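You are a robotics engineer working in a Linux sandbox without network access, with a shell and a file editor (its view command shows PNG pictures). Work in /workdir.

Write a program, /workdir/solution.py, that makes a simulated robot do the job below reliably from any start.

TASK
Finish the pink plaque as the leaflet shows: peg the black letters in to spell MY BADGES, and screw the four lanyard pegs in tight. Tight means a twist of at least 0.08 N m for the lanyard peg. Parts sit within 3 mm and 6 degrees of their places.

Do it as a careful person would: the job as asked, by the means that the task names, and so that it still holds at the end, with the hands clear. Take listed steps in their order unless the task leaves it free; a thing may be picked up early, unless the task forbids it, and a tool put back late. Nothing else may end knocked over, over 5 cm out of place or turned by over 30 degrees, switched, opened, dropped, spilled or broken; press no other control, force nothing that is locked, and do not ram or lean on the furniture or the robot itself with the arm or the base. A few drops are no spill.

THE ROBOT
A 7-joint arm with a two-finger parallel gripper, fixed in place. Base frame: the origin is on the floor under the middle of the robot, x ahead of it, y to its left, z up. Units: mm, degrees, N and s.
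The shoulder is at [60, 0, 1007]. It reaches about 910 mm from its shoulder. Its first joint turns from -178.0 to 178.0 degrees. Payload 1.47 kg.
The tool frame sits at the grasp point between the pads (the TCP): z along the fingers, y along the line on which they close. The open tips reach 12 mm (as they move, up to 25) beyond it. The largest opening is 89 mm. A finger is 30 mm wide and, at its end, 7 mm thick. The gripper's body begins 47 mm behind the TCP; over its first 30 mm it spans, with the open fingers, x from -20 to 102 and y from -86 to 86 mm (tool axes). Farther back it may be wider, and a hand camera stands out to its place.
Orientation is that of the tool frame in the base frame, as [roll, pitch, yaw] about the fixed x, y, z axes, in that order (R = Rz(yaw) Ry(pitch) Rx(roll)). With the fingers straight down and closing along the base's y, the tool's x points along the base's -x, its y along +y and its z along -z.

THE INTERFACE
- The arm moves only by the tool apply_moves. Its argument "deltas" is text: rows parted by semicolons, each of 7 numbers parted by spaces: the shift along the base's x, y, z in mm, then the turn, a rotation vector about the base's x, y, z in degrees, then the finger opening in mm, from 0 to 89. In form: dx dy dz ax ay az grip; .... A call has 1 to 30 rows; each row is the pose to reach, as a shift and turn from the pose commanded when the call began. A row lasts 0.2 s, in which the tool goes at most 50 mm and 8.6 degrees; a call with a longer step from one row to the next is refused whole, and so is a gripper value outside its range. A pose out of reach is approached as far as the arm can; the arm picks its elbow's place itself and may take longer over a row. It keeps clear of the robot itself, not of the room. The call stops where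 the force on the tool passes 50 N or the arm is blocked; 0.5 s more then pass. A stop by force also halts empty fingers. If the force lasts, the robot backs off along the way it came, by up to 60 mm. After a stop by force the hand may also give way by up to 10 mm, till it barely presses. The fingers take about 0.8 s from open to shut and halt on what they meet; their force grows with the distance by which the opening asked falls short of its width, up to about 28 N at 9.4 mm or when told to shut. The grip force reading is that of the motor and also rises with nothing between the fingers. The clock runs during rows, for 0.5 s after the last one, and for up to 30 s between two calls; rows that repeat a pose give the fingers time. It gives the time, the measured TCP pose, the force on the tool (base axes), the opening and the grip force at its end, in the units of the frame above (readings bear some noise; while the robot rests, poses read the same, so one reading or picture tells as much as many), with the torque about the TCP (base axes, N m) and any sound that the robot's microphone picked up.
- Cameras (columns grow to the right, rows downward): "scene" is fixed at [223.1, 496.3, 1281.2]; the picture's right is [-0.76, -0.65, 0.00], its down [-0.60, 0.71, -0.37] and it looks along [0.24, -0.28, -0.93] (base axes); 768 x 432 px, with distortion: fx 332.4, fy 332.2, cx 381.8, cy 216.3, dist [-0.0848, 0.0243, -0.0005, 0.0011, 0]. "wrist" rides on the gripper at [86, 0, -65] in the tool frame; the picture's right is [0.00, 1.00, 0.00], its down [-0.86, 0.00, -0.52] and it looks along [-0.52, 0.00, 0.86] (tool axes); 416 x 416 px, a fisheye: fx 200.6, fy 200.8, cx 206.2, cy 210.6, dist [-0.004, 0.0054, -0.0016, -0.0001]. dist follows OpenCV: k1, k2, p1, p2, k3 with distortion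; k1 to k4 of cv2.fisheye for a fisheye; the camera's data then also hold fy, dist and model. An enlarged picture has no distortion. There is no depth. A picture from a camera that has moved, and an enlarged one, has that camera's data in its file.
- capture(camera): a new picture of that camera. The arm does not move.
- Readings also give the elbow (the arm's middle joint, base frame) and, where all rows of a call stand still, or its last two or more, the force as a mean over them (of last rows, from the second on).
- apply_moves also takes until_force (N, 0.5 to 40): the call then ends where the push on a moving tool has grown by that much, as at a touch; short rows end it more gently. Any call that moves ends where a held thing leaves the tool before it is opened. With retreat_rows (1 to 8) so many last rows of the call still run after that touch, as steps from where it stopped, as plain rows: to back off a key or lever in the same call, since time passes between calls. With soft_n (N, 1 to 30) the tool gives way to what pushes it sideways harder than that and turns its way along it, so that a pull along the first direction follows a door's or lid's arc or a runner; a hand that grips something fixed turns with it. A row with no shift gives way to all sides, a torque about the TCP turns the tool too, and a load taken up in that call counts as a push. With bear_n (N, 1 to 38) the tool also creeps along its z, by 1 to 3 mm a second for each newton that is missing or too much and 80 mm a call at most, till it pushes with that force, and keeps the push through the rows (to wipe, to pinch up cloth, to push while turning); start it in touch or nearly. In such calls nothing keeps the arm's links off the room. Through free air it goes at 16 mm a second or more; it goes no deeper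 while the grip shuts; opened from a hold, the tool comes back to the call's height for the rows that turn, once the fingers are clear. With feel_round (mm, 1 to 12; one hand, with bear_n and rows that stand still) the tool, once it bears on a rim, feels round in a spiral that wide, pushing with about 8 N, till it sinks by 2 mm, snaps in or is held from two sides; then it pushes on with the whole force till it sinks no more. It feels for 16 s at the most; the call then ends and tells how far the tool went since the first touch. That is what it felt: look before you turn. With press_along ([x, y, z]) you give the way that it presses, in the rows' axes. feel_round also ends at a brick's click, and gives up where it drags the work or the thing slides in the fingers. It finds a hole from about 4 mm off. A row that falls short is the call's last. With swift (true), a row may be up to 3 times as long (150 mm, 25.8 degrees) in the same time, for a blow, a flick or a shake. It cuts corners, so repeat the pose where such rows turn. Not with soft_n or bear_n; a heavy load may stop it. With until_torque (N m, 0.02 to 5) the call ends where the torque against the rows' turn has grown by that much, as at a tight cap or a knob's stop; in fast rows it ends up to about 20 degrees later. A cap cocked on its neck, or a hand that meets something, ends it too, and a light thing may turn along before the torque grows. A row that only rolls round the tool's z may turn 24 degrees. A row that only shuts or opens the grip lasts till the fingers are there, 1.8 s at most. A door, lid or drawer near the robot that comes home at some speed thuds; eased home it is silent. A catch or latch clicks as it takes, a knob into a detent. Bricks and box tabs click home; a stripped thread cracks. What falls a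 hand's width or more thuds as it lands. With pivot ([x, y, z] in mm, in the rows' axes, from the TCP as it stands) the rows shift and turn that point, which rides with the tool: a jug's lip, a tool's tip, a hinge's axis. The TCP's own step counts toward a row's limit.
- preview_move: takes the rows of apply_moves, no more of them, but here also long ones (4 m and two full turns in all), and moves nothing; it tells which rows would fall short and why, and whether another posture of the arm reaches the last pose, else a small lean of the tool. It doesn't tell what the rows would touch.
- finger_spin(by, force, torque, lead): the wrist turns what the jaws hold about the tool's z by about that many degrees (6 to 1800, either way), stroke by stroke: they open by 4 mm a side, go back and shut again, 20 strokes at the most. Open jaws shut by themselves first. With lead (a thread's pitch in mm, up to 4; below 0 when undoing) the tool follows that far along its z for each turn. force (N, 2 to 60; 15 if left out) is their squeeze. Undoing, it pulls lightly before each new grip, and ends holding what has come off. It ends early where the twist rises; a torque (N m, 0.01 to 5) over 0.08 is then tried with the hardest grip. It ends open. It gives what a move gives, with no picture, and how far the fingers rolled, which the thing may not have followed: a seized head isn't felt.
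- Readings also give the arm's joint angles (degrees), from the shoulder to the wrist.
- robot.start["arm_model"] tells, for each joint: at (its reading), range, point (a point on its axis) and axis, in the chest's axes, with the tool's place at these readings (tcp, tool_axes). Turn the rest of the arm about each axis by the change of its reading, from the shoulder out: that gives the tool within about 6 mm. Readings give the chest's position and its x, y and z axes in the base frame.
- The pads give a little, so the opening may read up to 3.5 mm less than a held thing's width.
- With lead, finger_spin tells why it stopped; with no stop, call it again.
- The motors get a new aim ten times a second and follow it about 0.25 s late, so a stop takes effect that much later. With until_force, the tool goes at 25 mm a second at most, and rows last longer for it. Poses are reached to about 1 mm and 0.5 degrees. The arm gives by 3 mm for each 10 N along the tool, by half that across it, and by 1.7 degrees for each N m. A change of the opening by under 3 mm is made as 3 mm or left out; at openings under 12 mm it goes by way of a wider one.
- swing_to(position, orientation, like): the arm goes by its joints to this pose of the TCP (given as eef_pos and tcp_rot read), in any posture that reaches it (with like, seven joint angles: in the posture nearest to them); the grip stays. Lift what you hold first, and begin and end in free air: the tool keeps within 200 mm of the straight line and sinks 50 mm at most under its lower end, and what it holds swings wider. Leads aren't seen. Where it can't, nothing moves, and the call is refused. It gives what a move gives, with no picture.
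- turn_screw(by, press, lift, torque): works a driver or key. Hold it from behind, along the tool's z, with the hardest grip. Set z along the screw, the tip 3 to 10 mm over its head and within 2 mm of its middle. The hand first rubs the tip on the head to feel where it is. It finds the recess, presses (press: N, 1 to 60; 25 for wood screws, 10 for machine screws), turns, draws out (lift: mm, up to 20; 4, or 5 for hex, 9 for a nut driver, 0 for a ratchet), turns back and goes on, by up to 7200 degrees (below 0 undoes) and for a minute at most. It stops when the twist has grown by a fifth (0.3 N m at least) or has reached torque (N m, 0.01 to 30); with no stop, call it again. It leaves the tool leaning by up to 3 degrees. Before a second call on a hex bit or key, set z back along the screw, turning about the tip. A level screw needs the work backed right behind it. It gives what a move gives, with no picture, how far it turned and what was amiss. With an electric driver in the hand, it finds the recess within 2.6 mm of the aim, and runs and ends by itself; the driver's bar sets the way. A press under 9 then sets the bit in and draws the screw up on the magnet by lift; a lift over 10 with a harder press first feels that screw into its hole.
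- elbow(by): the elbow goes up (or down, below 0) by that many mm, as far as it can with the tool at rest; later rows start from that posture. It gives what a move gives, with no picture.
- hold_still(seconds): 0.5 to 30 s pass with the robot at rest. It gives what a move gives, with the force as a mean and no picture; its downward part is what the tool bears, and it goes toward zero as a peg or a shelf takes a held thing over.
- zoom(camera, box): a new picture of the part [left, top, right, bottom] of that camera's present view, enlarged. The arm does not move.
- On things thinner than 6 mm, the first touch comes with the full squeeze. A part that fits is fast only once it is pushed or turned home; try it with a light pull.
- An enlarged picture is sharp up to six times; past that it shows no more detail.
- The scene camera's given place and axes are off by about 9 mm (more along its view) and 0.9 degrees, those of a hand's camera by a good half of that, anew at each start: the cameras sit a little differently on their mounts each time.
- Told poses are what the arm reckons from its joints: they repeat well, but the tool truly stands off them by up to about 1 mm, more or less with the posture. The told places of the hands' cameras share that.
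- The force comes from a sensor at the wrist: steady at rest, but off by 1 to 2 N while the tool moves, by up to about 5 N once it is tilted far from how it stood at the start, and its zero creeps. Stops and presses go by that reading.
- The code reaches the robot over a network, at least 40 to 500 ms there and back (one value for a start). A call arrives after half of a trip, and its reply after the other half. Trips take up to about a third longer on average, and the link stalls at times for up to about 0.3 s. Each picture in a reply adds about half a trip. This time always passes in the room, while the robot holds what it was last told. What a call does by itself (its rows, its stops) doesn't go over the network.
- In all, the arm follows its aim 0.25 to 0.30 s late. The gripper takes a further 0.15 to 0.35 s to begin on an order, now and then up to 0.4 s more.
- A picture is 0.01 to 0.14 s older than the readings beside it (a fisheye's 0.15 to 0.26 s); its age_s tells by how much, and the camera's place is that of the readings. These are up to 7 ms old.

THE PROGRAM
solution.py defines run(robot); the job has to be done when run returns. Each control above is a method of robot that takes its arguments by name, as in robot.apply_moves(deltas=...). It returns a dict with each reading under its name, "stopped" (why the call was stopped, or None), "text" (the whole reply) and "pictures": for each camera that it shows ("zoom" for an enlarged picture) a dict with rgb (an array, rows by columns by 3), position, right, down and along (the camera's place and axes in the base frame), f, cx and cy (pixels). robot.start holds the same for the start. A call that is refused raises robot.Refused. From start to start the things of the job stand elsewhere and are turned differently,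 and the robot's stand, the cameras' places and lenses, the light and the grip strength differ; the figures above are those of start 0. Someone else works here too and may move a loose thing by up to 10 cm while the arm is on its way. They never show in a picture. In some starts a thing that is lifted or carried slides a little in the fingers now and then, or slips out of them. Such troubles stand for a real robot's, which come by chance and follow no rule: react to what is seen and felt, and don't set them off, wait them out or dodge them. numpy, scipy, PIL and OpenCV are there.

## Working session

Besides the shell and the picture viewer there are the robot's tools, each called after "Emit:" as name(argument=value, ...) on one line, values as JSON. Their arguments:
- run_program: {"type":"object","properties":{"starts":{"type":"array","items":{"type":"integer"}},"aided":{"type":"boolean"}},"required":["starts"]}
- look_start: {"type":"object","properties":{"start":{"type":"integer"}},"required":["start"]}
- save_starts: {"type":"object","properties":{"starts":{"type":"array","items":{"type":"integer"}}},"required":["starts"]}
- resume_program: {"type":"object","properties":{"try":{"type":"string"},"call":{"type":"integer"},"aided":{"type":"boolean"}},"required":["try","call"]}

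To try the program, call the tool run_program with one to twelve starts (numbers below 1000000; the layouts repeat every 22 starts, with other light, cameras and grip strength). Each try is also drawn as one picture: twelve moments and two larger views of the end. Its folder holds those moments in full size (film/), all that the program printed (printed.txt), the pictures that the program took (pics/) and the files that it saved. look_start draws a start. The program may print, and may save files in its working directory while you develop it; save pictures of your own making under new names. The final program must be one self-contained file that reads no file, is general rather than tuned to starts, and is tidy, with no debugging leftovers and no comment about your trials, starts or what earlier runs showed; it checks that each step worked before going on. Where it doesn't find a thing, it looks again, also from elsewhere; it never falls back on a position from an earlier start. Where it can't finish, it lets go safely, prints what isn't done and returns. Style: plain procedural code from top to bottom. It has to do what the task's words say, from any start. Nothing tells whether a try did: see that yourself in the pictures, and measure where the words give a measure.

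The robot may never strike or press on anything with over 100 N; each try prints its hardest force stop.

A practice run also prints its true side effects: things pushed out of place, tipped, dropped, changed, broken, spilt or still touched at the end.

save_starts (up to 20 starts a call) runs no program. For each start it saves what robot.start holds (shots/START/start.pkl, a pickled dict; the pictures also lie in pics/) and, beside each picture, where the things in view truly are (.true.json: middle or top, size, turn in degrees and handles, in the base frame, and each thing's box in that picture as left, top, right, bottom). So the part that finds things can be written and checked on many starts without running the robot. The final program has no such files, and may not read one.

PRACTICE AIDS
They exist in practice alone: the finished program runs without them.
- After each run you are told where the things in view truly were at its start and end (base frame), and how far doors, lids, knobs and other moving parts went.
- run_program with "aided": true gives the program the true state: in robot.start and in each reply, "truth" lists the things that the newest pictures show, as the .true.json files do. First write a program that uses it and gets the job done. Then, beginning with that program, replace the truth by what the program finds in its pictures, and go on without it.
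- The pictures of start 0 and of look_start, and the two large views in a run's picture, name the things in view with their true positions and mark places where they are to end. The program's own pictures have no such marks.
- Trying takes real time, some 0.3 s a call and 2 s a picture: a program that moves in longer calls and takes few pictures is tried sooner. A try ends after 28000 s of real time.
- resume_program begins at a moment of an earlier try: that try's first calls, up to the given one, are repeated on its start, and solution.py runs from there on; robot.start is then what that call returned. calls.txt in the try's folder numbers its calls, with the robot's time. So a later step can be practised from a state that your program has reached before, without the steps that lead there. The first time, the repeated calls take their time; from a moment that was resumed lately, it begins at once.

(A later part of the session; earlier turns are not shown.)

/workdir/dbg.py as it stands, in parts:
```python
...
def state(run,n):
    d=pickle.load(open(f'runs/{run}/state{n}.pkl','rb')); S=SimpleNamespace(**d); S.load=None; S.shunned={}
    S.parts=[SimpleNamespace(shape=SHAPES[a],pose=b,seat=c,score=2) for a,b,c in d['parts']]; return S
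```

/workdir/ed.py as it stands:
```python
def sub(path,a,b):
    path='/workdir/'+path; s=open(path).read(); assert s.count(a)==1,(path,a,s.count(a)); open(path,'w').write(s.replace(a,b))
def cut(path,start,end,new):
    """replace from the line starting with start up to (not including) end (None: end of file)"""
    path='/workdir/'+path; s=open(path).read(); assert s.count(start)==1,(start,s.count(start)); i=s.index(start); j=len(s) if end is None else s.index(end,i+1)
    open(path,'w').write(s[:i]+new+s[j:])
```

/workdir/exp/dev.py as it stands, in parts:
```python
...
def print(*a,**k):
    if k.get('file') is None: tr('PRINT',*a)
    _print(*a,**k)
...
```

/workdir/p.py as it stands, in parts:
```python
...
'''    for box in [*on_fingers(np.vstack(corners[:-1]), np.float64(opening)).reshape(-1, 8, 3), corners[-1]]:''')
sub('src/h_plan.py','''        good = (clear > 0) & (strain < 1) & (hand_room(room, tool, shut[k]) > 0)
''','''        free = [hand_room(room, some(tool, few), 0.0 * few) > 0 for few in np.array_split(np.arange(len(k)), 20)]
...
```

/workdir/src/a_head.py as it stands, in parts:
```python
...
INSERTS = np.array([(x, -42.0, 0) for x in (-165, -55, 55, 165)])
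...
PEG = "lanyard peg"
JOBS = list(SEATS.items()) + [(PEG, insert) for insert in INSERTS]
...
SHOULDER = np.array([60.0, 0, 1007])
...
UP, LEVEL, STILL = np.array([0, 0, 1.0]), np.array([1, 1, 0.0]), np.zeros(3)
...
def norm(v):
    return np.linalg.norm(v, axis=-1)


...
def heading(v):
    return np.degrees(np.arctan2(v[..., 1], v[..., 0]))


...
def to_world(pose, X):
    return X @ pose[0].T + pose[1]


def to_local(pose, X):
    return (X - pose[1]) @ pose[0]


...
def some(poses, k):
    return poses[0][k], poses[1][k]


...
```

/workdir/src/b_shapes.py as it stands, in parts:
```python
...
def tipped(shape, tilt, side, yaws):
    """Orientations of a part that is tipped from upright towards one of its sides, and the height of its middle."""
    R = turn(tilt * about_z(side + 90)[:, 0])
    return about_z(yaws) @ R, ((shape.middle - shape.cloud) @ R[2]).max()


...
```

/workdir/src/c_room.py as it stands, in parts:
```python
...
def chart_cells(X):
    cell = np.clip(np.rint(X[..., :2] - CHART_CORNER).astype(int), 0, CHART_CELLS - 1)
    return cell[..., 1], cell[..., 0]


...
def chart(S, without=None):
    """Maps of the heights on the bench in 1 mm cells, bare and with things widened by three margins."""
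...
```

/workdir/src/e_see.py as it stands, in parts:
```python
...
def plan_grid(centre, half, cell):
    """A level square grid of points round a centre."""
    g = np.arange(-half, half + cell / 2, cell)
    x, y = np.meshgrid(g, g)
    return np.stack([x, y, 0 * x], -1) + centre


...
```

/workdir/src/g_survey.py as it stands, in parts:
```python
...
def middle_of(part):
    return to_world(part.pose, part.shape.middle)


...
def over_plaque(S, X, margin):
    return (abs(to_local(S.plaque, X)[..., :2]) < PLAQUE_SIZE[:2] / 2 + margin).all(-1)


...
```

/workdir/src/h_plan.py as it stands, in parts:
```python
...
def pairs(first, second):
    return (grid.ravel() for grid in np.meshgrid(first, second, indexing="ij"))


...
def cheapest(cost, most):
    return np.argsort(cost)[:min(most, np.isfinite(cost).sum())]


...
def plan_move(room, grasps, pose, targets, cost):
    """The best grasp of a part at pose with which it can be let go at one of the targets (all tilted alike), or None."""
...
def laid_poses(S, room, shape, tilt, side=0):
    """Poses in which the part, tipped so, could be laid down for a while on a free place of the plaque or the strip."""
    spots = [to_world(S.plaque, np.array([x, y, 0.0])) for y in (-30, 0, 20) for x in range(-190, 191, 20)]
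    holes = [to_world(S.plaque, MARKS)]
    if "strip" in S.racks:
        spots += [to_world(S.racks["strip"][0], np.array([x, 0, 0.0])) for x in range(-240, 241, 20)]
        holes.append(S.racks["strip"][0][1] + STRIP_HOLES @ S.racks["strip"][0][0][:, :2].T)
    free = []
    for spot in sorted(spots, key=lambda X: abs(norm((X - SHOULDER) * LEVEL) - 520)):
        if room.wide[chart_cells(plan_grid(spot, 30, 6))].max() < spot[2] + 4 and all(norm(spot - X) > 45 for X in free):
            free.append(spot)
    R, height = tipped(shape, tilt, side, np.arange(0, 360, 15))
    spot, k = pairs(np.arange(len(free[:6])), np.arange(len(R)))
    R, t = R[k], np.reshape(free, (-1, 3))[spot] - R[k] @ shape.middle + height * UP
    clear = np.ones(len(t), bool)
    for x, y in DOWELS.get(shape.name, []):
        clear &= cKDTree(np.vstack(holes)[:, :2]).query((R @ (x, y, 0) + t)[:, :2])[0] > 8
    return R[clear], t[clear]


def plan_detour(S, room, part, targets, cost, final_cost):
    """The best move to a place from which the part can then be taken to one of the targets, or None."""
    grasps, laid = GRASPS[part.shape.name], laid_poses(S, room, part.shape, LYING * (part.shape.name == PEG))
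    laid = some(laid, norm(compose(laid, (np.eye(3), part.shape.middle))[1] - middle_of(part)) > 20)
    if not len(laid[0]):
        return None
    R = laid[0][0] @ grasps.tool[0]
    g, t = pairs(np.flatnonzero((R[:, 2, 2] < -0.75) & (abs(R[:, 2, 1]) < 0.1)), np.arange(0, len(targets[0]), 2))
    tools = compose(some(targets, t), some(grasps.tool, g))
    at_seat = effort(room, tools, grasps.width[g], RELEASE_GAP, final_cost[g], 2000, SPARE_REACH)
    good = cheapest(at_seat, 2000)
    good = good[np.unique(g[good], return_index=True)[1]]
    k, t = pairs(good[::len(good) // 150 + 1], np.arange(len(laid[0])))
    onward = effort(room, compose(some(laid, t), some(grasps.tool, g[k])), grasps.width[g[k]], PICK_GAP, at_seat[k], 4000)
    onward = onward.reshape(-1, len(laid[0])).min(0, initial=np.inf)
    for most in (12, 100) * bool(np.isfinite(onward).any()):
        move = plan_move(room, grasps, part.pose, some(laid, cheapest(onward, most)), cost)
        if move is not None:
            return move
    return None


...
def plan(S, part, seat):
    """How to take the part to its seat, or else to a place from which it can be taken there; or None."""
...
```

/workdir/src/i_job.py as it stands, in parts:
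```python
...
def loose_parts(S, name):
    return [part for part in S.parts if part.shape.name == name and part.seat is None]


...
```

View /workdir/runs/027_start194/film.png

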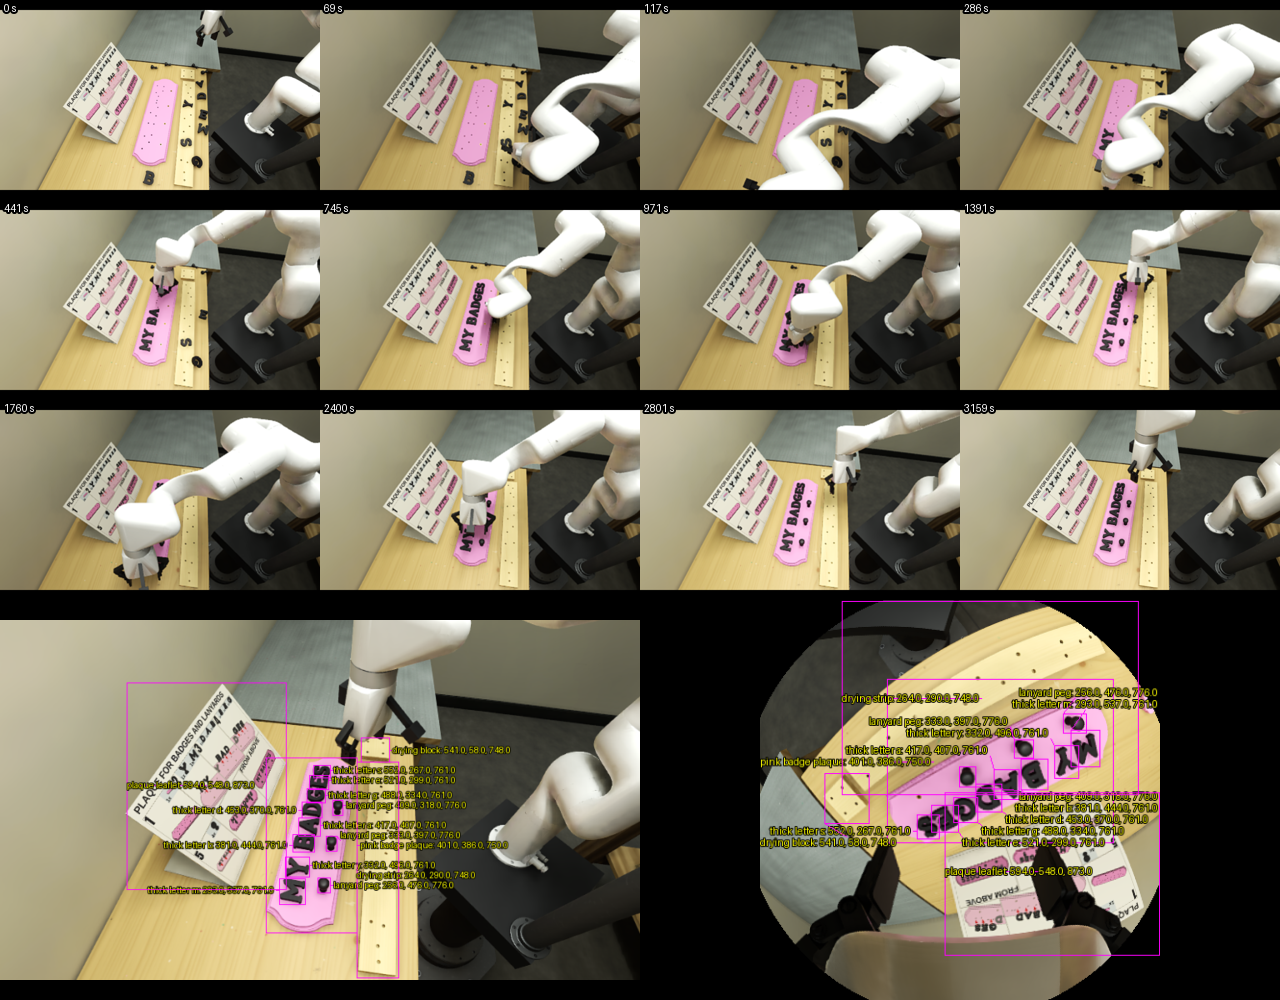

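```bash
cd /workdir && for d in runs/02[3457]_*; do echo -n "$(basename $d):$(grep -c 'lanyard peg DETOUR' $d/trace.txt) "; done; echo; grep -h -A12 'lanyard peg DETOUR' runs/02[457]_*/trace.txt | grep -E "MOVE lanyard" | cut -c1-120 | awk '{$1="";$2="";$3="";print}' | head -70; cat t30.py; cat src/c_room.py
```

```text
023_start100:4 023_start103:2 023_start107:1 023_start109:2 023_start88:2 023_start89:3 023_start90:1 023_start91:0 023_start92:2 023_start96:2 023_start97:0 023_start99:1 024_start110:3 024_start111:3 024_start114:3 024_start116:1 024_start119:0 024_start123:1 024_start125:2 024_start126:3 024_start127:3 024_start128:1 024_start129:0 024_start131:2 025_start132:2 025_start136:3 025_start138:2 025_start141:2 025_start145:0 025_start147:3 025_start149:3 025_start150:2 025_start151:1 025_start153:2 025_start154:2 025_start163:1 027_start176:3 027_start180:4 027_start182:2 027_start185:1 027_start189:0 027_start191:3 027_start193:4 027_start194:2 027_start195:1 027_start197:4 027_start198:4 027_start215:4 
   MOVE lanyard peg DETOUR at [635.0, 52.0, 755.0] tilt 82.0 cost 1.4 w 25.9 theta 90.0 pitch -80.0 roll
   MOVE lanyard peg final at [532.0, 252.0, 770.0] tilt 82.0 cost 3.1 w 25.9 theta 90.0 pitch -40.0 roll
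   MOVE lanyard peg DETOUR at [752.0, 24.0, 756.0] tilt 82.0 cost 6.7 w 50.0 theta 99.0 pitch -73.0 roll
   MOVE lanyard peg DETOUR at [850.0, -142.0, 755.0] tilt 81.0 cost 7.9 w 50.0 theta 120.0 pitch -90.0 ro
   MOVE lanyard peg final at [520.0, 262.0, 770.0] tilt 82.0 cost 3.8 w 25.9 theta 90.0 pitch -40.0 roll
   MOVE lanyard peg DETOUR at [819.0, 75.0, 752.0] tilt 83.0 cost 1.2 w 25.9 theta 90.0 pitch -70.0 roll
   MOVE lanyard peg final at [776.0, 99.0, 752.0] tilt 82.0 cost 3.0 w 25.9 theta 90.0 pitch -35.0 roll 0
   MOVE lanyard peg DETOUR at [679.0, 59.0, 751.0] tilt 82.0 cost 4.0 w 50.0 theta -180.0 pitch 0.0 roll
   MOVE lanyard peg final at [261.0, 482.0, 768.0] tilt 82.0 cost 3.1 w 25.9 theta 90.0 pitch -35.0 roll
   MOVE lanyard peg DETOUR at [784.0, -0.0, 751.0] tilt 81.0 cost 4.2 w 50.0 theta -10.0 pitch 0.0 roll 8
   MOVE lanyard peg final at [554.0, 154.0, 768.0] tilt 82.0 cost 3.1 w 25.9 theta 90.0 pitch -35.0 roll
   MOVE lanyard peg DETOUR at [389.0, 67.0, 752.0] tilt 82.0 cost 1.2 w 25.9 theta 90.0 pitch -90.0 roll
   MOVE lanyard peg final at [547.0, 27.0, 767.0] tilt 82.0 cost 3.3 w 25.9 theta 90.0 pitch -30.0 roll 0
   MOVE lanyard peg DETOUR at [698.0, -86.0, 754.0] tilt 70.0 cost 8.6 w 50.0 theta 144.0 pitch -57.0 rol
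   MOVE lanyard peg DETOUR at [698.0, -86.0, 751.0] tilt 81.0 cost 4.8 w 50.0 theta 37.0 pitch -37.0 roll
   MOVE lanyard peg final at [546.0, 27.0, 767.0] tilt 83.0 cost 3.4 w 25.9 theta 90.0 pitch -30.0 roll 0
   MOVE lanyard peg DETOUR at [522.0, 20.0, 752.0] tilt 82.0 cost 1.0 w 25.9 theta 90.0 pitch -85.0 roll
   MOVE lanyard peg final at [546.0, 97.0, 768.0] tilt 82.0 cost 3.1 w 25.9 theta 90.0 pitch -35.0 roll 0
   MOVE lanyard peg DETOUR at [588.0, 159.0, 747.0] tilt 86.0 cost 2.2 w 25.9 theta -90.0 pitch 85.0 roll
   MOVE lanyard peg final at [170.0, 472.0, 767.0] tilt 84.0 cost 3.2 w 25.9 theta 90.0 pitch -45.0 roll
   MOVE lanyard peg DETOUR at [654.0, 40.0, 751.0] tilt 83.0 cost 3.4 w 50.0 theta -45.0 pitch 45.0 roll
   MOVE lanyard peg final at [355.0, 430.0, 768.0] tilt 82.0 cost 5.1 w 25.9 theta 90.0 pitch -40.0 roll
   MOVE lanyard peg DETOUR at [725.0, 74.0, 752.0] tilt 82.0 cost 4.3 w 50.0 theta -180.0 pitch 0.0 roll
   MOVE lanyard peg final at [313.0, 473.0, 768.0] tilt 82.0 cost 5.1 w 25.9 theta 90.0 pitch -40.0 roll
   MOVE lanyard peg DETOUR at [509.0, 94.0, 752.0] tilt 82.0 cost 1.0 w 25.9 theta 90.0 pitch -85.0 roll
   MOVE lanyard peg final at [221.0, 492.0, 768.0] tilt 81.0 cost 3.1 w 25.9 theta 90.0 pitch -45.0 roll
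   MOVE lanyard peg DETOUR at [631.0, 17.0, 752.0] tilt 83.0 cost 3.1 w 50.0 theta -135.0 pitch 45.0 roll
   MOVE lanyard peg final at [220.0, 493.0, 767.0] tilt 83.0 cost 3.2 w 25.9 theta 90.0 pitch -45.0 roll
   MOVE lanyard peg DETOUR at [718.0, 62.0, 751.0] tilt 83.0 cost 4.0 w 50.0 theta -180.0 pitch 0.0 roll
   MOVE lanyard peg final at [555.0, 167.0, 768.0] tilt 82.0 cost 3.1 w 25.9 theta 90.0 pitch -45.0 roll
   MOVE lanyard peg DETOUR at [652.0, -40.0, 750.0] tilt 83.0 cost 0.9 w 25.9 theta 90.0 pitch -80.0 roll
   MOVE lanyard peg final at [602.0, 111.0, 768.0] tilt 82.0 cost 3.0 w 25.9 theta 90.0 pitch -40.0 roll 0
   MOVE lanyard peg DETOUR at [736.0, -67.0, 750.0] tilt 83.0 cost 1.5 w 25.9 theta -90.0 pitch 85.0 roll
   MOVE lanyard peg final at [601.0, 111.0, 767.0] tilt 82.0 cost 3.8 w 25.9 theta 90.0 pitch -35.0 roll
   MOVE lanyard peg DETOUR at [805.0, 124.0, 751.0] tilt 81.0 cost 2.2 w 25.9 theta -90.0 pitch 100.0 rol
   MOVE lanyard peg final at [603.0, 111.0, 768.0] tilt 83.0 cost 3.1 w 25.9 theta 90.0 pitch -35.0 roll
   MOVE lanyard peg DETOUR at [722.0, 202.0, 756.0] tilt 94.0 cost 1.3 w 25.9 theta -90.0 pitch 95.0 roll
   MOVE lanyard peg final at [145.0, 426.0, 767.0] tilt 82.0 cost 4.0 w 25.9 theta 90.0 pitch -40.0 roll
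   MOVE lanyard peg DETOUR at [636.0, 151.0, 754.0] tilt 78.0 cost 4.0 w 50.0 theta -180.0 pitch 0.0 roll
   MOVE lanyard peg final at [511.0, 258.0, 768.0] tilt 82.0 cost 3.0 w 25.9 theta 90.0 pitch -35.0 roll
   MOVE lanyard peg DETOUR at [700.0, 46.0, 752.0] tilt 82.0 cost 4.5 w 50.0 theta -45.0 pitch 45.0 roll
   MOVE lanyard peg final at [552.0, 214.0, 768.0] tilt 82.0 cost 3.3 w 25.9 theta 90.0 pitch -50.0 roll
   MOVE lanyard peg DETOUR at [634.0, 52.0, 752.0] tilt 82.0 cost 1.4 w 25.9 theta 90.0 pitch -80.0 roll 0
   MOVE lanyard peg final at [278.0, 506.0, 768.0] tilt 82.0 cost 3.0 w 25.9 theta 90.0 pitch -35.0 roll 0
   MOVE lanyard peg DETOUR at [752.0, 24.0, 752.0] tilt 82.0 cost 6.6 w 50.0 theta 99.0 pitch -73.0 roll
   MOVE lanyard peg final at [282.0, 511.0, 768.0] tilt 83.0 cost 3.1 w 25.9 theta 90.0 pitch -35.0 roll
   MOVE lanyard peg DETOUR at [390.0, 66.0, 750.0] tilt 82.0 cost 1.3 w 25.9 theta 90.0 pitch -90.0 roll
   MOVE lanyard peg final at [547.0, 26.0, 767.0] tilt 83.0 cost 4.1 w 25.9 theta 90.0 pitch -30.0 roll 0
   MOVE lanyard peg DETOUR at [698.0, -88.0, 751.0] tilt 82.0 cost 4.8 w 50.0 theta 37.0 pitch -37.0 roll
   MOVE lanyard peg final at [547.0, 26.0, 767.0] tilt 82.0 cost 3.3 w 25.9 theta 90.0 pitch -30.0 roll 0
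   MOVE lanyard peg DETOUR at [441.0, 210.0, 751.0] tilt 82.0 cost 4.4 w 50.0 theta -170.0 pitch 0.0 roll
   MOVE lanyard peg final at [533.0, 12.0, 767.0] tilt 83.0 cost 3.3 w 25.9 theta 90.0 pitch -30.0 roll 0
   MOVE lanyard peg DETOUR at [522.0, 20.0, 752.0] tilt 82.0 cost 1.0 w 25.9 theta 90.0 pitch -85.0 roll
   MOVE lanyard peg final at [547.0, 98.0, 768.0] tilt 82.0 cost 3.0 w 25.9 theta 90.0 pitch -35.0 roll 0
   MOVE lanyard peg DETOUR at [554.0, 163.0, 757.0] tilt 180.0 cost 6.1 w 17.9 theta -90.0 pitch 145.0 ro
   MOVE lanyard peg final at [548.0, 95.0, 768.0] tilt 82.0 cost 3.0 w 25.9 theta 90.0 pitch -35.0 roll 0
   MOVE lanyard peg DETOUR at [274.0, 377.0, 758.0] tilt 180.0 cost 6.1 w 17.9 theta 100.0 pitch -140.0 r
   MOVE lanyard peg DETOUR at [208.0, 368.0, 768.0] tilt 82.0 cost 1.1 w 25.9 theta 90.0 pitch -90.0 roll
   MOVE lanyard peg final at [547.0, 27.0, 769.0] tilt 82.0 cost 3.8 w 25.9 theta 90.0 pitch -50.0 roll 0
   MOVE lanyard peg DETOUR at [653.0, 41.0, 748.0] tilt 93.0 cost 3.4 w 50.0 theta -45.0 pitch 45.0 roll
   MOVE lanyard peg final at [712.0, 87.0, 777.0] tilt 50.0 cost 1.6 w 25.9 theta 70.0 pitch -35.0 roll 0
   MOVE lanyard peg DETOUR at [726.0, 74.0, 750.0] tilt 83.0 cost 4.3 w 50.0 theta -180.0 pitch 0.0 roll
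   MOVE lanyard peg final at [512.0, 275.0, 767.0] tilt 82.0 cost 4.0 w 25.9 theta 90.0 pitch -35.0 roll
   MOVE lanyard peg DETOUR at [436.0, 437.0, 750.0] tilt 82.0 cost 4.0 w 50.0 theta -0.0 pitch 0.0 roll 8
   MOVE lanyard peg final at [525.0, 261.0, 766.0] tilt 82.0 cost 4.0 w 25.9 theta 90.0 pitch -35.0 roll
   MOVE lanyard peg DETOUR at [651.0, -41.0, 751.0] tilt 83.0 cost 0.9 w 25.9 theta 90.0 pitch -80.0 roll
   MOVE lanyard peg DETOUR at [805.0, 123.0, 751.0] tilt 82.0 cost 2.2 w 25.9 theta -90.0 pitch 100.0 roll
   MOVE lanyard peg final at [606.0, 110.0, 767.0] tilt 83.0 cost 3.1 w 25.9 theta 90.0 pitch -35.0 roll 0
   MOVE lanyard peg DETOUR at [735.0, -67.0, 752.0] tilt 83.0 cost 3.0 w 25.9 theta -90.0 pitch 85.0 roll
   MOVE lanyard peg final at [603.0, 111.0, 768.0] tilt 82.0 cost 3.0 w 25.9 theta 90.0 pitch -35.0 roll
"""first-survey states: which parts get a direct move"""
from dbg import *
import core,sys,resource
for run in sys.argv[1:]:
    S=state(run,1); s=''; t=time.time(); c=[]
    for job,(name,seat) in enumerate(JOBS):
        moves=[m for m in (core.plan(S,p,seat) for p in loose_parts(S,name)) if m]
        if not moves: s+='!'; continue
        m=min(moves,key=lambda m:(not m.final,m.cost)); s+='.' if m.final else 'd'; c.append(m.cost)
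        if not m.final:
            m.part.pose=m.target; m2=core.plan(S,m.part,seat)
            if not(m2 and m2.final): s+='?'
        m.part.pose=(S.plaque[0],to_world(S.plaque,seat)); m.part.seat=job
    print(run,s,round(np.mean(c),2),round(time.time()-t),resource.getrusage(0).ru_maxrss//1000,flush=True)
# ---------------------------------------------------------------- room for the hand

# Boxes (low corner, high corner): a finger's are measured from the middle of its pad's end.
FINGER = np.array([((-15, 0, -8), (15, 7, 0)), ((-15, 0, -20), (15, 12, -8)),
                   ((-15, 0, -40), (15, 14, -20)), ((-17, 0, -75), (17, 30, -40))], float)
BODY = np.array([((-20, -86, -80), (20, 86, -47)), ((20, -22, -115), (106, 22, -47)), ((-58, -20, -128), (-42, 20, -86)),
                 ((-42, -62, -190), (42, 62, -77)), ((-52, -52, -300), (52, 52, -190))], float)
CHART_CORNER, CHART_CELLS = np.array([-400, -600]), 1600


def box_skin(box, step):
    X = np.column_stack(combinations(*(np.linspace(a, b, int(np.ceil((b - a) / step)) + 1) for a, b in box.T)))
    return X[((X == box[0]) | (X == box[1])).any(1)]


TIP_SKIN = np.vstack([box_skin(box, 4) for box in FINGER[:2]])
FINGER_SKIN = np.vstack([box_skin(FINGER[2], 7), box_skin(FINGER[3], 10)])
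BODY_SKIN = np.vstack([box_skin(box, 18) for box in BODY])


def fingertip(opening):
    """How far the tips reach beyond the TCP; the fingers swing on 55 mm links."""
    return np.sqrt(55 ** 2 - (opening / 2 - 8.94) ** 2) - 30.04


def on_fingers(X, opening):
    """Points given for one finger, on both fingers and in the tool frame."""
    one = X + np.stack([0 * opening, opening / 2, fingertip(opening)], -1)[..., None, :]
    return np.concatenate([one, one * [1, -1, 1]], -2)


def chart_cells(X):
    cell = np.clip(np.rint(X[..., :2] - CHART_CORNER).astype(int), 0, CHART_CELLS - 1)
    return cell[..., 1], cell[..., 0]


def disc(radius):
    return cv2.getStructuringElement(cv2.MORPH_ELLIPSE, (2 * radius + 1, 2 * radius + 1))


def rectangle(size):
    return np.array([(1, 1), (1, -1), (-1, -1), (-1, 1)]) * size[:2] / 2


def leaflet_top(S, X):
    """The height of the tent-shaped leaflet over the points; till it is found, it may be anywhere behind the plaque."""
    if S.leaflet is None:
        rise = 2 * (to_local(S.bench, X)[..., 1] - 85)
    else:
        inside = LEAFLET_SIZE[:2] / 2 + 10 - abs(to_local(S.leaflet, X)[..., :2])
        rise = np.minimum(12 * inside[..., 0], inside[..., 1] * 2 * LEAFLET_SIZE[2] / LEAFLET_SIZE[1])
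    return S.table + np.clip(rise, 0, LEAFLET_SIZE[2] + 15)


def chart(S, without=None):
    """Maps of the heights on the bench in 1 mm cells, bare and with things widened by three margins."""
    heights = np.full((CHART_CELLS, CHART_CELLS), S.table, np.float32)
    slabs = list(S.racks.values()) + [(S.plaque, np.vstack([PLAQUE_END, -PLAQUE_END]))] * (S.plaque is not None)
    for pose, corners in slabs:
        cells = chart_cells(corners @ pose[0][:, :2].T + pose[1])
        cv2.fillPoly(heights, [np.column_stack(cells[::-1]).astype(np.int32)], float(pose[1][2]))
    for X in [to_world(part.pose, part.shape.cloud) for part in S.parts if part is not without] + S.clutter:
        np.maximum.at(heights, chart_cells(X), X[:, 2])
    if S.bench is not None:
        x, y = np.meshgrid(*(np.arange(0, CHART_CELLS, 4) + 1.5 + c for c in CHART_CORNER))
        heights = np.maximum(heights, cv2.resize(np.float32(leaflet_top(S, np.stack([x, y, 0 * x], -1))), heights.shape))
    tight = cv2.dilate(heights, disc(2))
    easy = cv2.dilate(tight, disc(4))
    return SimpleNamespace(bare=heights, tight=tight, easy=easy, wide=cv2.dilate(cv2.dilate(easy, disc(4)), disc(5)))


def headroom(heights, tool, X):
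    """The least height above the map of the points X, which ride with the tool."""
    W = X @ tool[0].swapaxes(-1, -2) + tool[1][..., None, :]
    return (W[..., 2] - heights[chart_cells(W)]).min(-1)


def hand_room(room, tool, opening):
    """What is to spare, in mm of height, under the hand at work among the things."""
    return np.minimum.reduce([headroom(room.tight, tool, on_fingers(TIP_SKIN, opening)) - 1.2,
                              headroom(room.easy, tool, on_fingers(FINGER_SKIN, opening)) - 3,
                              headroom(room.wide, tool, BODY_SKIN) - 7])


def travel_room(S, room, tool):
    """What is to spare under the hand and its load on the way; unseen parts are allowed for."""
    X = [BODY_SKIN, on_fingers(np.vstack([TIP_SKIN[::3], FINGER_SKIN[::2]]), np.float64(S.width))]
    if S.load is not None:
        X.append(to_world(S.in_hand, S.load.shape.cloud[::3]))
    return headroom(np.maximum(room.wide, S.table + 34), tool, np.vstack(X)) - (12 if S.load else 22)
```

```bash
cd /workdir && cat > t35.py <<'E'
"""where peg detours end"""
from dbg import *
import core,sys,resource
for run in sys.argv[1:]:
    S=state(run,1); s=''; t=time.time(); c=[]
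    for job,(name,seat) in enumerate(JOBS):
        if name!=PEG:
            p=loose_parts(S,name)[0]; p.pose=(S.plaque[0],to_world(S.plaque,seat)); p.seat=job; continue
        moves=[m for m in (core.plan(S,p,seat) for p in loose_parts(S,name)) if m]
        if not moves: s+=' !'; continue
        m=min(moves,key=lambda m:(not m.final,m.cost)); c.append(m.cost)
        if m.final: s+=' .'
        else:
            m.part.pose=m.target; b=to_local(S.bench,middle_of(m.part)); m2=core.plan(S,m.part,seat)
            s+=f" d({b[0]:.0f},{b[1]:.0f},{m.cost:.1f}>{m2.cost if m2 else -1:.1f})"
            if not(m2 and m2.final): s+='?'
        m.part.pose=(S.plaque[0],to_world(S.plaque,seat)); m.part.seat=job
    print(run,s,round(time.time()-t),flush=True)
E
cat core.py | head -20; export OMP_NUM_THREADS=1 OPENBLAS_NUM_THREADS=1; grep -n "PLAQUE_SIZE\s*=\|^SEATS\|^INSERTS\|^JOBS\|^STRIP_SIZE" -A1 src/*.py | head -30; L=($(cat layouts.txt)); (timeout 500 python3 t35.py ${L[@]:0:11} > o1.txt & timeout 500 python3 t35.py ${L[@]:11} > o2.txt; wait); cat o1.txt o2.txt
```

```text
import glob,os
_d=os.path.dirname(os.path.abspath(__file__))
exec(compile(''.join(open(f).read() for f in sorted(glob.glob(_d+'/src/[a-y]_*.py'))),'core_cat','exec'))
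src/a_head.py:49:PLAQUE_SIZE = np.array([531, 154, 19.0])
src/a_head.py-50-PLAQUE_END = np.array([(238, 77), (240, 56), (258, 34), (266, 10), (266, -10), (258, -34), (240, -56), (238, -77)])
src/a_head.py:51:SEATS = {name: np.array([x, 26.0, 0]) for name, x in zip("MYBADGES", (-183, -127, -67, -4, 36, 98, 136, 191))}
src/a_head.py:52:INSERTS = np.array([(x, -42.0, 0) for x in (-165, -55, 55, 165)])
src/a_head.py-53-# Each hole's dark bore begins under a small countersink.
--
src/a_head.py:65:JOBS = list(SEATS.items()) + [(PEG, insert) for insert in INSERTS]
src/a_head.py-66-
src/a_head.py:67:STRIP_SIZE, BLOCK_SIZE, LEAFLET_SIZE = np.array([(586, 76, 16), (86, 86, 16), (420, 193, 265)], float)
src/a_head.py-68-STRIP_HOLES = np.array([(-271.5, -3), (-240.7, 0), (-191.8, 16.1), (-197.8, -11.3), (-113.8, 19.4),
019_start44  . . d(108,-143,1.4>3.0) d(108,-143,7.6>3.0) 3
019_start45  . d(119,-156,1.6>3.0) d(119,-156,3.1>3.0) d(119,-156,4.2>3.0) 4
019_start46  . . . d(178,-185,1.1>3.0) 2
020_start69  . . . . 2
019_start48  . . d(199,-158,1.2>3.0) d(199,-158,3.9>3.0) 5
020_start71  . . . d(188,-180,1.0>3.0) 4
020_start72  . . . d(206,-140,1.0>3.0) 4
019_start51  . . . d(188,-170,1.1>3.0) 4
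021_start74  . . d(173,-165,1.1>3.0) d(173,-165,4.4>3.0) 5
020_start75  . . . . 2
019_start54  . . d(167,-192,1.4>3.1) d(167,-192,1.0>3.0) 5
020_start77  . . d(-119,-178,1.2>3.0) d(181,-184,9.2>3.0) 3
019_start56  . . d(-334,-181,0.9>3.1) d(-334,-181,4.4>3.0) 4
020_start79  . . . . 1
020_start80  . . . d(-211,-181,3.9>3.1) 2
020_start81  . . d(-105,-171,3.4>3.0) d(-165,-176,4.4>3.0) 4
020_start82  . d(-275,-157,1.0>3.0) d(-275,-157,3.1>3.0) d(-275,-157,3.7>3.0) 6
020_start83  . . d(184,-160,1.5>3.0) d(184,-160,3.1>3.0) 5
019_start62  . . . d(-265,-161,1.1>3.0) 3
019_start63  . . . . 1
020_start86  . . . d(185,-189,4.8>3.0) 4
018_start43  . . d(208,-147,3.9>3.0) d(-172,-138,4.0>3.0) 5
```

```bash
cd /workdir && grep -n "def over_plaque" -A6 src/*.py; grep -n "def plan_grid" -A6 src/*.py; sed -n 30,66p src/a_head.py; grep -n "def assign_seats" -A22 src/*.py; grep -n "def look_at_seat" -A22 src/*.py
```

```text
src/g_survey.py:65:def over_plaque(S, X, margin):
src/g_survey.py-66-    return (abs(to_local(S.plaque, X)[..., :2]) < PLAQUE_SIZE[:2] / 2 + margin).all(-1)
src/g_survey.py-67-
src/g_survey.py-68-
src/g_survey.py-69-def unexplained(S, view, grid):
src/g_survey.py-70-    """Where the view shows something black and thick that is none of the known parts."""
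src/g_survey.py-71-    known = np.zeros(grid.shape[:2], np.uint8)
src/e_see.py:73:def plan_grid(centre, half, cell):
src/e_see.py-74-    """A level square grid of points round a centre."""
src/e_see.py-75-    g = np.arange(-half, half + cell / 2, cell)
src/e_see.py-76-    x, y = np.meshgrid(g, g)
src/e_see.py-77-    return np.stack([x, y, 0 * x], -1) + centre
src/e_see.py-78-
src/e_see.py-79-
          [[(-5, 21), (0, 21)], [(-5, -21), (0, -21)]]),
    "A": ([[(-16, -20), (0, 20), (16, -20)], [(-9, -8), (9, -8)]],
          [[(-21, -22), (-11, -22)], [(11, -22), (21, -22)]]),
    "D": ([[(0, 20)] + arc(11, 0, 17, 20, 90, -90) + [(0, -20), (0, 20)]],
          [[(-5, 21), (0, 21)], [(-5, -21), (0, -21)]]),
    "G": ([arc(0, 0, 17, 20, 45, 335) + [(16, -2), (4, -2)]],
          [[(13, 20), (13, 12)]]),
    "E": ([[(24, 20), (0, 20), (0, -20), (24, -20)], [(0, 0), (20, 0)]],
          [[(-6, 21), (0, 21)], [(-6, -21), (0, -21)], [(27, 21), (27, 14)], [(27, -21), (27, -13)]]),
    "S": ([arc(0, 10, 12, 10, 25, 262) + arc(0, -10, 12.5, 10, 80, -155)],
          [[(12, 20), (12, 12)], [(-13, -20), (-13, -12)]]),
}
DOWELS = {"M": [(-18, 12), (18, -12)], "Y": [(-12, 16), (0, -16)], "B": [(0, 14), (0, -14)],
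          "A": [(-14, -15), (0, 17)], "D": [(0, -14), (28, 0)], "G": [(-17, 0), (14, -2)],
          "E": [(0, 16), (20, -20)], "S": [(0, 20), (0, -20)]}
# The half turn that leaves a letter's outline nearly the same.
TWINS = {**dict.fromkeys("MYA", (0, 180, 0)), **dict.fromkeys("BDGE", (180, 0, 0)), "S": (0, 0, 180)}

# The plaque's frame lies in the middle of its face, x along the words.
PLAQUE_SIZE = np.array([531, 154, 19.0])
PLAQUE_END = np.array([(238, 77), (240, 56), (258, 34), (266, 10), (266, -10), (258, -34), (240, -56), (238, -77)])
SEATS = {name: np.array([x, 26.0, 0]) for name, x in zip("MYBADGES", (-183, -127, -67, -4, 36, 98, 136, 191))}
INSERTS = np.array([(x, -42.0, 0) for x in (-165, -55, 55, 165)])
# Each hole's dark bore begins under a small countersink.
HOLES = np.array([SEATS[name] + (x, y, -0.85) for name in SEATS for x, y in DOWELS[name]])
MARKS = np.vstack([HOLES, INSERTS])

# The lanyard peg's frame lies under its foot, z towards the head; the profile is (height, radius).
PEG_PROFILE = np.array([(0, 0), (0, 8.95), (3, 8.95), (8, 6.15), (18, 5.45), (24, 6.95), (27, 12.45),
                        (28.5, 12.95), (37, 12.95), (40, 10.95), (41.5, 5.95), (42, 0)])
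STUD, PITCH, HEAD = 8.0, 1.5, 32.5
LYING = 82.0  # the tilt of a peg that lies on its side
UNSCREWED = 6.0  # the foot's height when the stud just stands in an insert
TIGHT = 0.15  # N m
PEG = "lanyard peg"
JOBS = list(SEATS.items()) + [(PEG, insert) for insert in INSERTS]

src/g_survey.py:250:def assign_seats(S):
src/g_survey.py-251-    """Notes which parts are in their holes."""
src/g_survey.py-252-    for part in S.parts:
src/g_survey.py-253-        peg, part.seat = part.shape.name == PEG, None
src/g_survey.py-254-        for k, (name, seat) in enumerate(JOBS):
src/g_survey.py-255-            if name == part.shape.name and np.all(np.array(seat_error(S, part, seat)) < ((4, 9, 9) if peg else (2.5, 6, 9))):
src/g_survey.py-256-                part.seat = k
src/g_survey.py-257-
src/g_survey.py-258-
src/g_survey.py-259-def move_plaque(S, pose):
src/g_survey.py-260-    for part in S.parts:
src/g_survey.py-261-        if part.seat is not None:
src/g_survey.py-262-            part.pose = compose(compose(pose, invert(S.plaque)), part.pose)
src/g_survey.py-263-    S.plaque = pose
src/g_survey.py-264-
src/g_survey.py-265-
src/g_survey.py-266-def track_plaque(S, view, doubt):
src/g_survey.py-267-    """Follows the plaque, which may be off by doubt, by its free marks; counts those that match and those that do not."""
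src/g_survey.py-268-    found = find_marks(view, view.target * LEVEL + S.plaque[1] * UP, 150)
src/g_survey.py-269-    found = found[(abs(to_local(S.plaque, found)[:, :2]) < (225, 58)).all(1)]
src/g_survey.py-270-    off, marks = cKDTree(to_world(S.plaque, MARKS)[:, :2]).query(found[:, :2])
src/g_survey.py-271-    near = off < 2 + 2 * doubt
src/g_survey.py-272-    if near.sum() <= (~near).sum():
src/g_survey.py:347:def look_at_seat(S, seat):
src/g_survey.py-348-    """Makes sure of the plaque's place at a seat, since the work shifts it a little."""
src/g_survey.py-349-    target = to_world(S.plaque, seat)
src/g_survey.py-350-    set_grip(S, 89)
src/g_survey.py-351-    aim(S, chart(S), target, target + S.bench[0] @ (0, -30, 180))
src/g_survey.py-352-    matched, stray = track_plaque(S, look(S, target, 100), 3)
src/g_survey.py-353-    if matched <= stray:
src/g_survey.py-354-        survey_plaque(S)
src/g_survey.py-355-
src/g_survey.py-356-
```

```bash
cd /workdir && export OMP_NUM_THREADS=1 OPENBLAS_NUM_THREADS=1 && python3 - <<'E'
from ed import sub
p='src/h_plan.py'
sub(p,'''    free = []
    for spot in sorted(spots, key=lambda X: abs(norm((X - SHOULDER) * LEVEL) - 520)):
        if room.wide[chart_cells(plan_grid(spot, 30, 6))].max() < spot[2] + 4 and all(norm(spot - X) > 45 for X in free):
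            free.append(spot)
    R, height = tipped(shape, tilt, side, np.arange(0, 360, 15))
    spot, k = pairs(np.arange(len(free[:6])), np.arange(len(R)))
''','''    free = []
    for spot in sorted(spots, key=lambda X: abs(norm((X - SHOULDER) * LEVEL) - 520)):
        if room.wide[chart_cells(plan_grid(spot, 30, 6))].max() < spot[2] + 4 and all(norm(spot - X) > 45 for X in free):
            free.append(spot)
    free = free[:6]
    if shape.name == PEG:
        between = to_world(S.plaque, (INSERTS[1:] + INSERTS[:-1]) / 2)
        free += [spot for spot in between if room.easy[chart_cells(plan_grid(spot, 27, 3))].max() < spot[2] + 4]
    R, height = tipped(shape, tilt, side, np.arange(0, 360, 15))
    spot, k = pairs(np.arange(len(free)), np.arange(len(R)))
''')
sub(p,'''    for most in (12, 100) * bool(np.isfinite(onward).any()):
        move = plan_move(room, grasps, part.pose, some(laid, cheapest(onward, most)), cost)
        if move is not None:
            return move
''','''    # A peg that slipped over the strip could roll off the bench, so the plaque is tried first.
    inland = np.where(over_plaque(S, laid[1], 0) | (part.shape.name != PEG), onward, np.inf)
    for places in filter(len, (cheapest(inland, 12), cheapest(inland, 100), cheapest(onward, 100))):
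        move = plan_move(room, grasps, part.pose, some(laid, places), cost)
        if move is not None:
            return move
''')
E
L=($(cat layouts.txt)); (timeout 500 python3 t35.py ${L[@]:0:11} > o1.txt & timeout 500 python3 t35.py ${L[@]:11} > o2.txt; wait); cat o1.txt o2.txt
```

```text
019_start44  . . d(110,-42,1.4>3.0) d(-172,-147,7.4>3.0) 4
019_start45  . d(0,-42,1.6>3.0) d(110,-41,3.1>3.4) d(119,-156,4.1>3.3) 6
019_start46  . . . d(178,-185,1.1>3.5) 3
020_start69  . . . . 3
019_start48  . . d(110,-42,1.2>3.0) d(199,-158,3.9>3.4) 5
020_start71  . . . d(188,-180,1.0>3.4) 4
020_start72  . . . d(206,-140,1.0>3.5) 4
019_start51  . . . d(188,-170,1.1>3.0) 4
021_start74  . . d(110,-42,1.1>3.2) d(173,-165,4.4>3.9) 5
020_start75  . . . . 2
019_start54  . . d(111,-42,1.4>4.2) d(167,-192,1.0>3.5) 5
020_start77  . . d(110,-42,1.2>3.0) d(-119,-178,7.8>4.2) 4
019_start56  . . d(110,-42,0.9>3.2) d(-334,-181,4.4>3.3) 6
020_start79  . . . . 1
020_start80  . . . d(-211,-181,3.9>3.3) 3
020_start81  . . d(74,-155,3.4>4.1) d(74,-155,4.4>3.0) 5
020_start82  . d(110,-42,1.0>3.0) d(110,-42,3.1>3.0) d(-275,-157,3.7>3.4) 6
020_start83  . . d(110,-42,1.5>3.0) d(184,-160,3.1>3.3) 5
019_start62  . . . d(-265,-161,1.1>3.1) 3
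019_start63  . . . . 1
020_start86  . . . d(185,-189,4.8>3.0) 5
018_start43  . . d(110,-43,3.9>3.0) d(-172,-138,4.0>3.0) 4
```

```bash
cd /workdir && export OMP_NUM_THREADS=1 OPENBLAS_NUM_THREADS=1 && cat > t36.py <<'E'
from dbg import *
import core,sys
S=state('019_start46',1)
for job,(name,seat) in enumerate(JOBS[:-1]):
    if name!=PEG: p=loose_parts(S,name)[0]
    else:
        moves=[m for m in (core.plan(S,p,seat) for p in loose_parts(S,name)) if m]
        p=min(moves,key=lambda m:(not m.final,m.cost)).part
    p.pose=(S.plaque[0],to_world(S.plaque,seat)); p.seat=job
p=loose_parts(S,PEG)[0]; room=chart(S,p)
for x in range(90,230,10):
    spot=to_world(S.plaque,np.array([x,-42,0.]))
    print(x,round(room.easy[chart_cells(plan_grid(spot,27,3))].max()-spot[2],1),round(room.tight[chart_cells(plan_grid(spot,27,3))].max()-spot[2],1))
print(heading(S.plaque[0][:,0]))
E
python3 t36.py
```

```text
90 41.5 41.5
100 41.5 41.5
110 40.0 -0.0
120 -0.0 -0.0
130 12.0 -0.0
140 12.0 -0.0
150 12.0 -0.0
160 12.0 -0.0
170 -0.0 -0.0
180 12.0 -0.0
190 12.0 -0.0
200 -0.0 -0.0
210 -0.0 -0.0
220 -0.0 -0.0
138.4156925052622
```

```bash
cd /workdir && export OMP_NUM_THREADS=1 OPENBLAS_NUM_THREADS=1 && python3 - <<'E'
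from ed import sub
p='src/h_plan.py'
sub(p,'room.easy[chart_cells(plan_grid(spot, 27, 3))]','room.wide[chart_cells(plan_grid(spot, 15, 5))]')
sub(p,'''    for places in filter(len, (cheapest(inland, 12), cheapest(inland, 100), cheapest(onward, 100))):
''','''    for places in filter(len, (cheapest(inland, 12), cheapest(onward, 12), cheapest(onward, 100))):
''')
E
L=($(cat layouts.txt)); (timeout 500 python3 t35.py ${L[@]:0:11} > o1.txt & timeout 500 python3 t35.py ${L[@]:11} > o2.txt; wait); cat o1.txt o2.txt
```

```text
019_start44  . . d(110,-42,1.4>3.0) d(110,-42,7.4>3.1) 4
019_start45  . d(0,-42,1.6>3.0) d(110,-41,3.1>3.0) d(110,-41,4.5>3.0) 6
019_start46  . . . d(-110,41,1.1>3.0) 3
020_start69  . . . . 3
019_start48  . . d(0,-42,1.2>3.1) d(110,-42,3.9>3.1) 6
020_start71  . . . d(110,-42,1.0>3.1) 4
020_start72  . . . d(111,-42,1.0>3.0) 4
019_start51  . . . d(110,-42,1.1>3.0) 4
021_start74  . . d(110,-42,1.1>3.0) d(110,-42,4.8>3.0) 5
020_start75  . . . . 2
019_start54  . . d(111,-42,1.4>3.0) d(111,-42,1.0>3.0) 6
020_start77  . . d(0,-42,1.2>3.0) d(110,-42,10.1>3.6) 5
019_start56  . . d(110,-42,0.9>3.0) d(110,-42,4.4>3.3) 6
020_start79  . . . . 1
020_start80  . . . d(110,-42,3.9>3.1) 3
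020_start81  . . d(110,-42,3.4>3.0) d(0,-42,4.5>12.5) 5
020_start82  . d(110,-42,1.0>3.0) d(110,-42,3.1>3.0) d(110,-42,3.7>3.1) 7
020_start83  . . d(110,-42,1.5>3.0) d(110,-42,3.1>3.1) 5
019_start62  . . . d(110,-42,1.1>3.0) 4
019_start63  . . . . 1
020_start86  . . . d(-110,-42,4.8>12.5) 5
018_start43  . . d(110,-43,3.9>3.0) d(0,-42,4.0>12.5) 5
```

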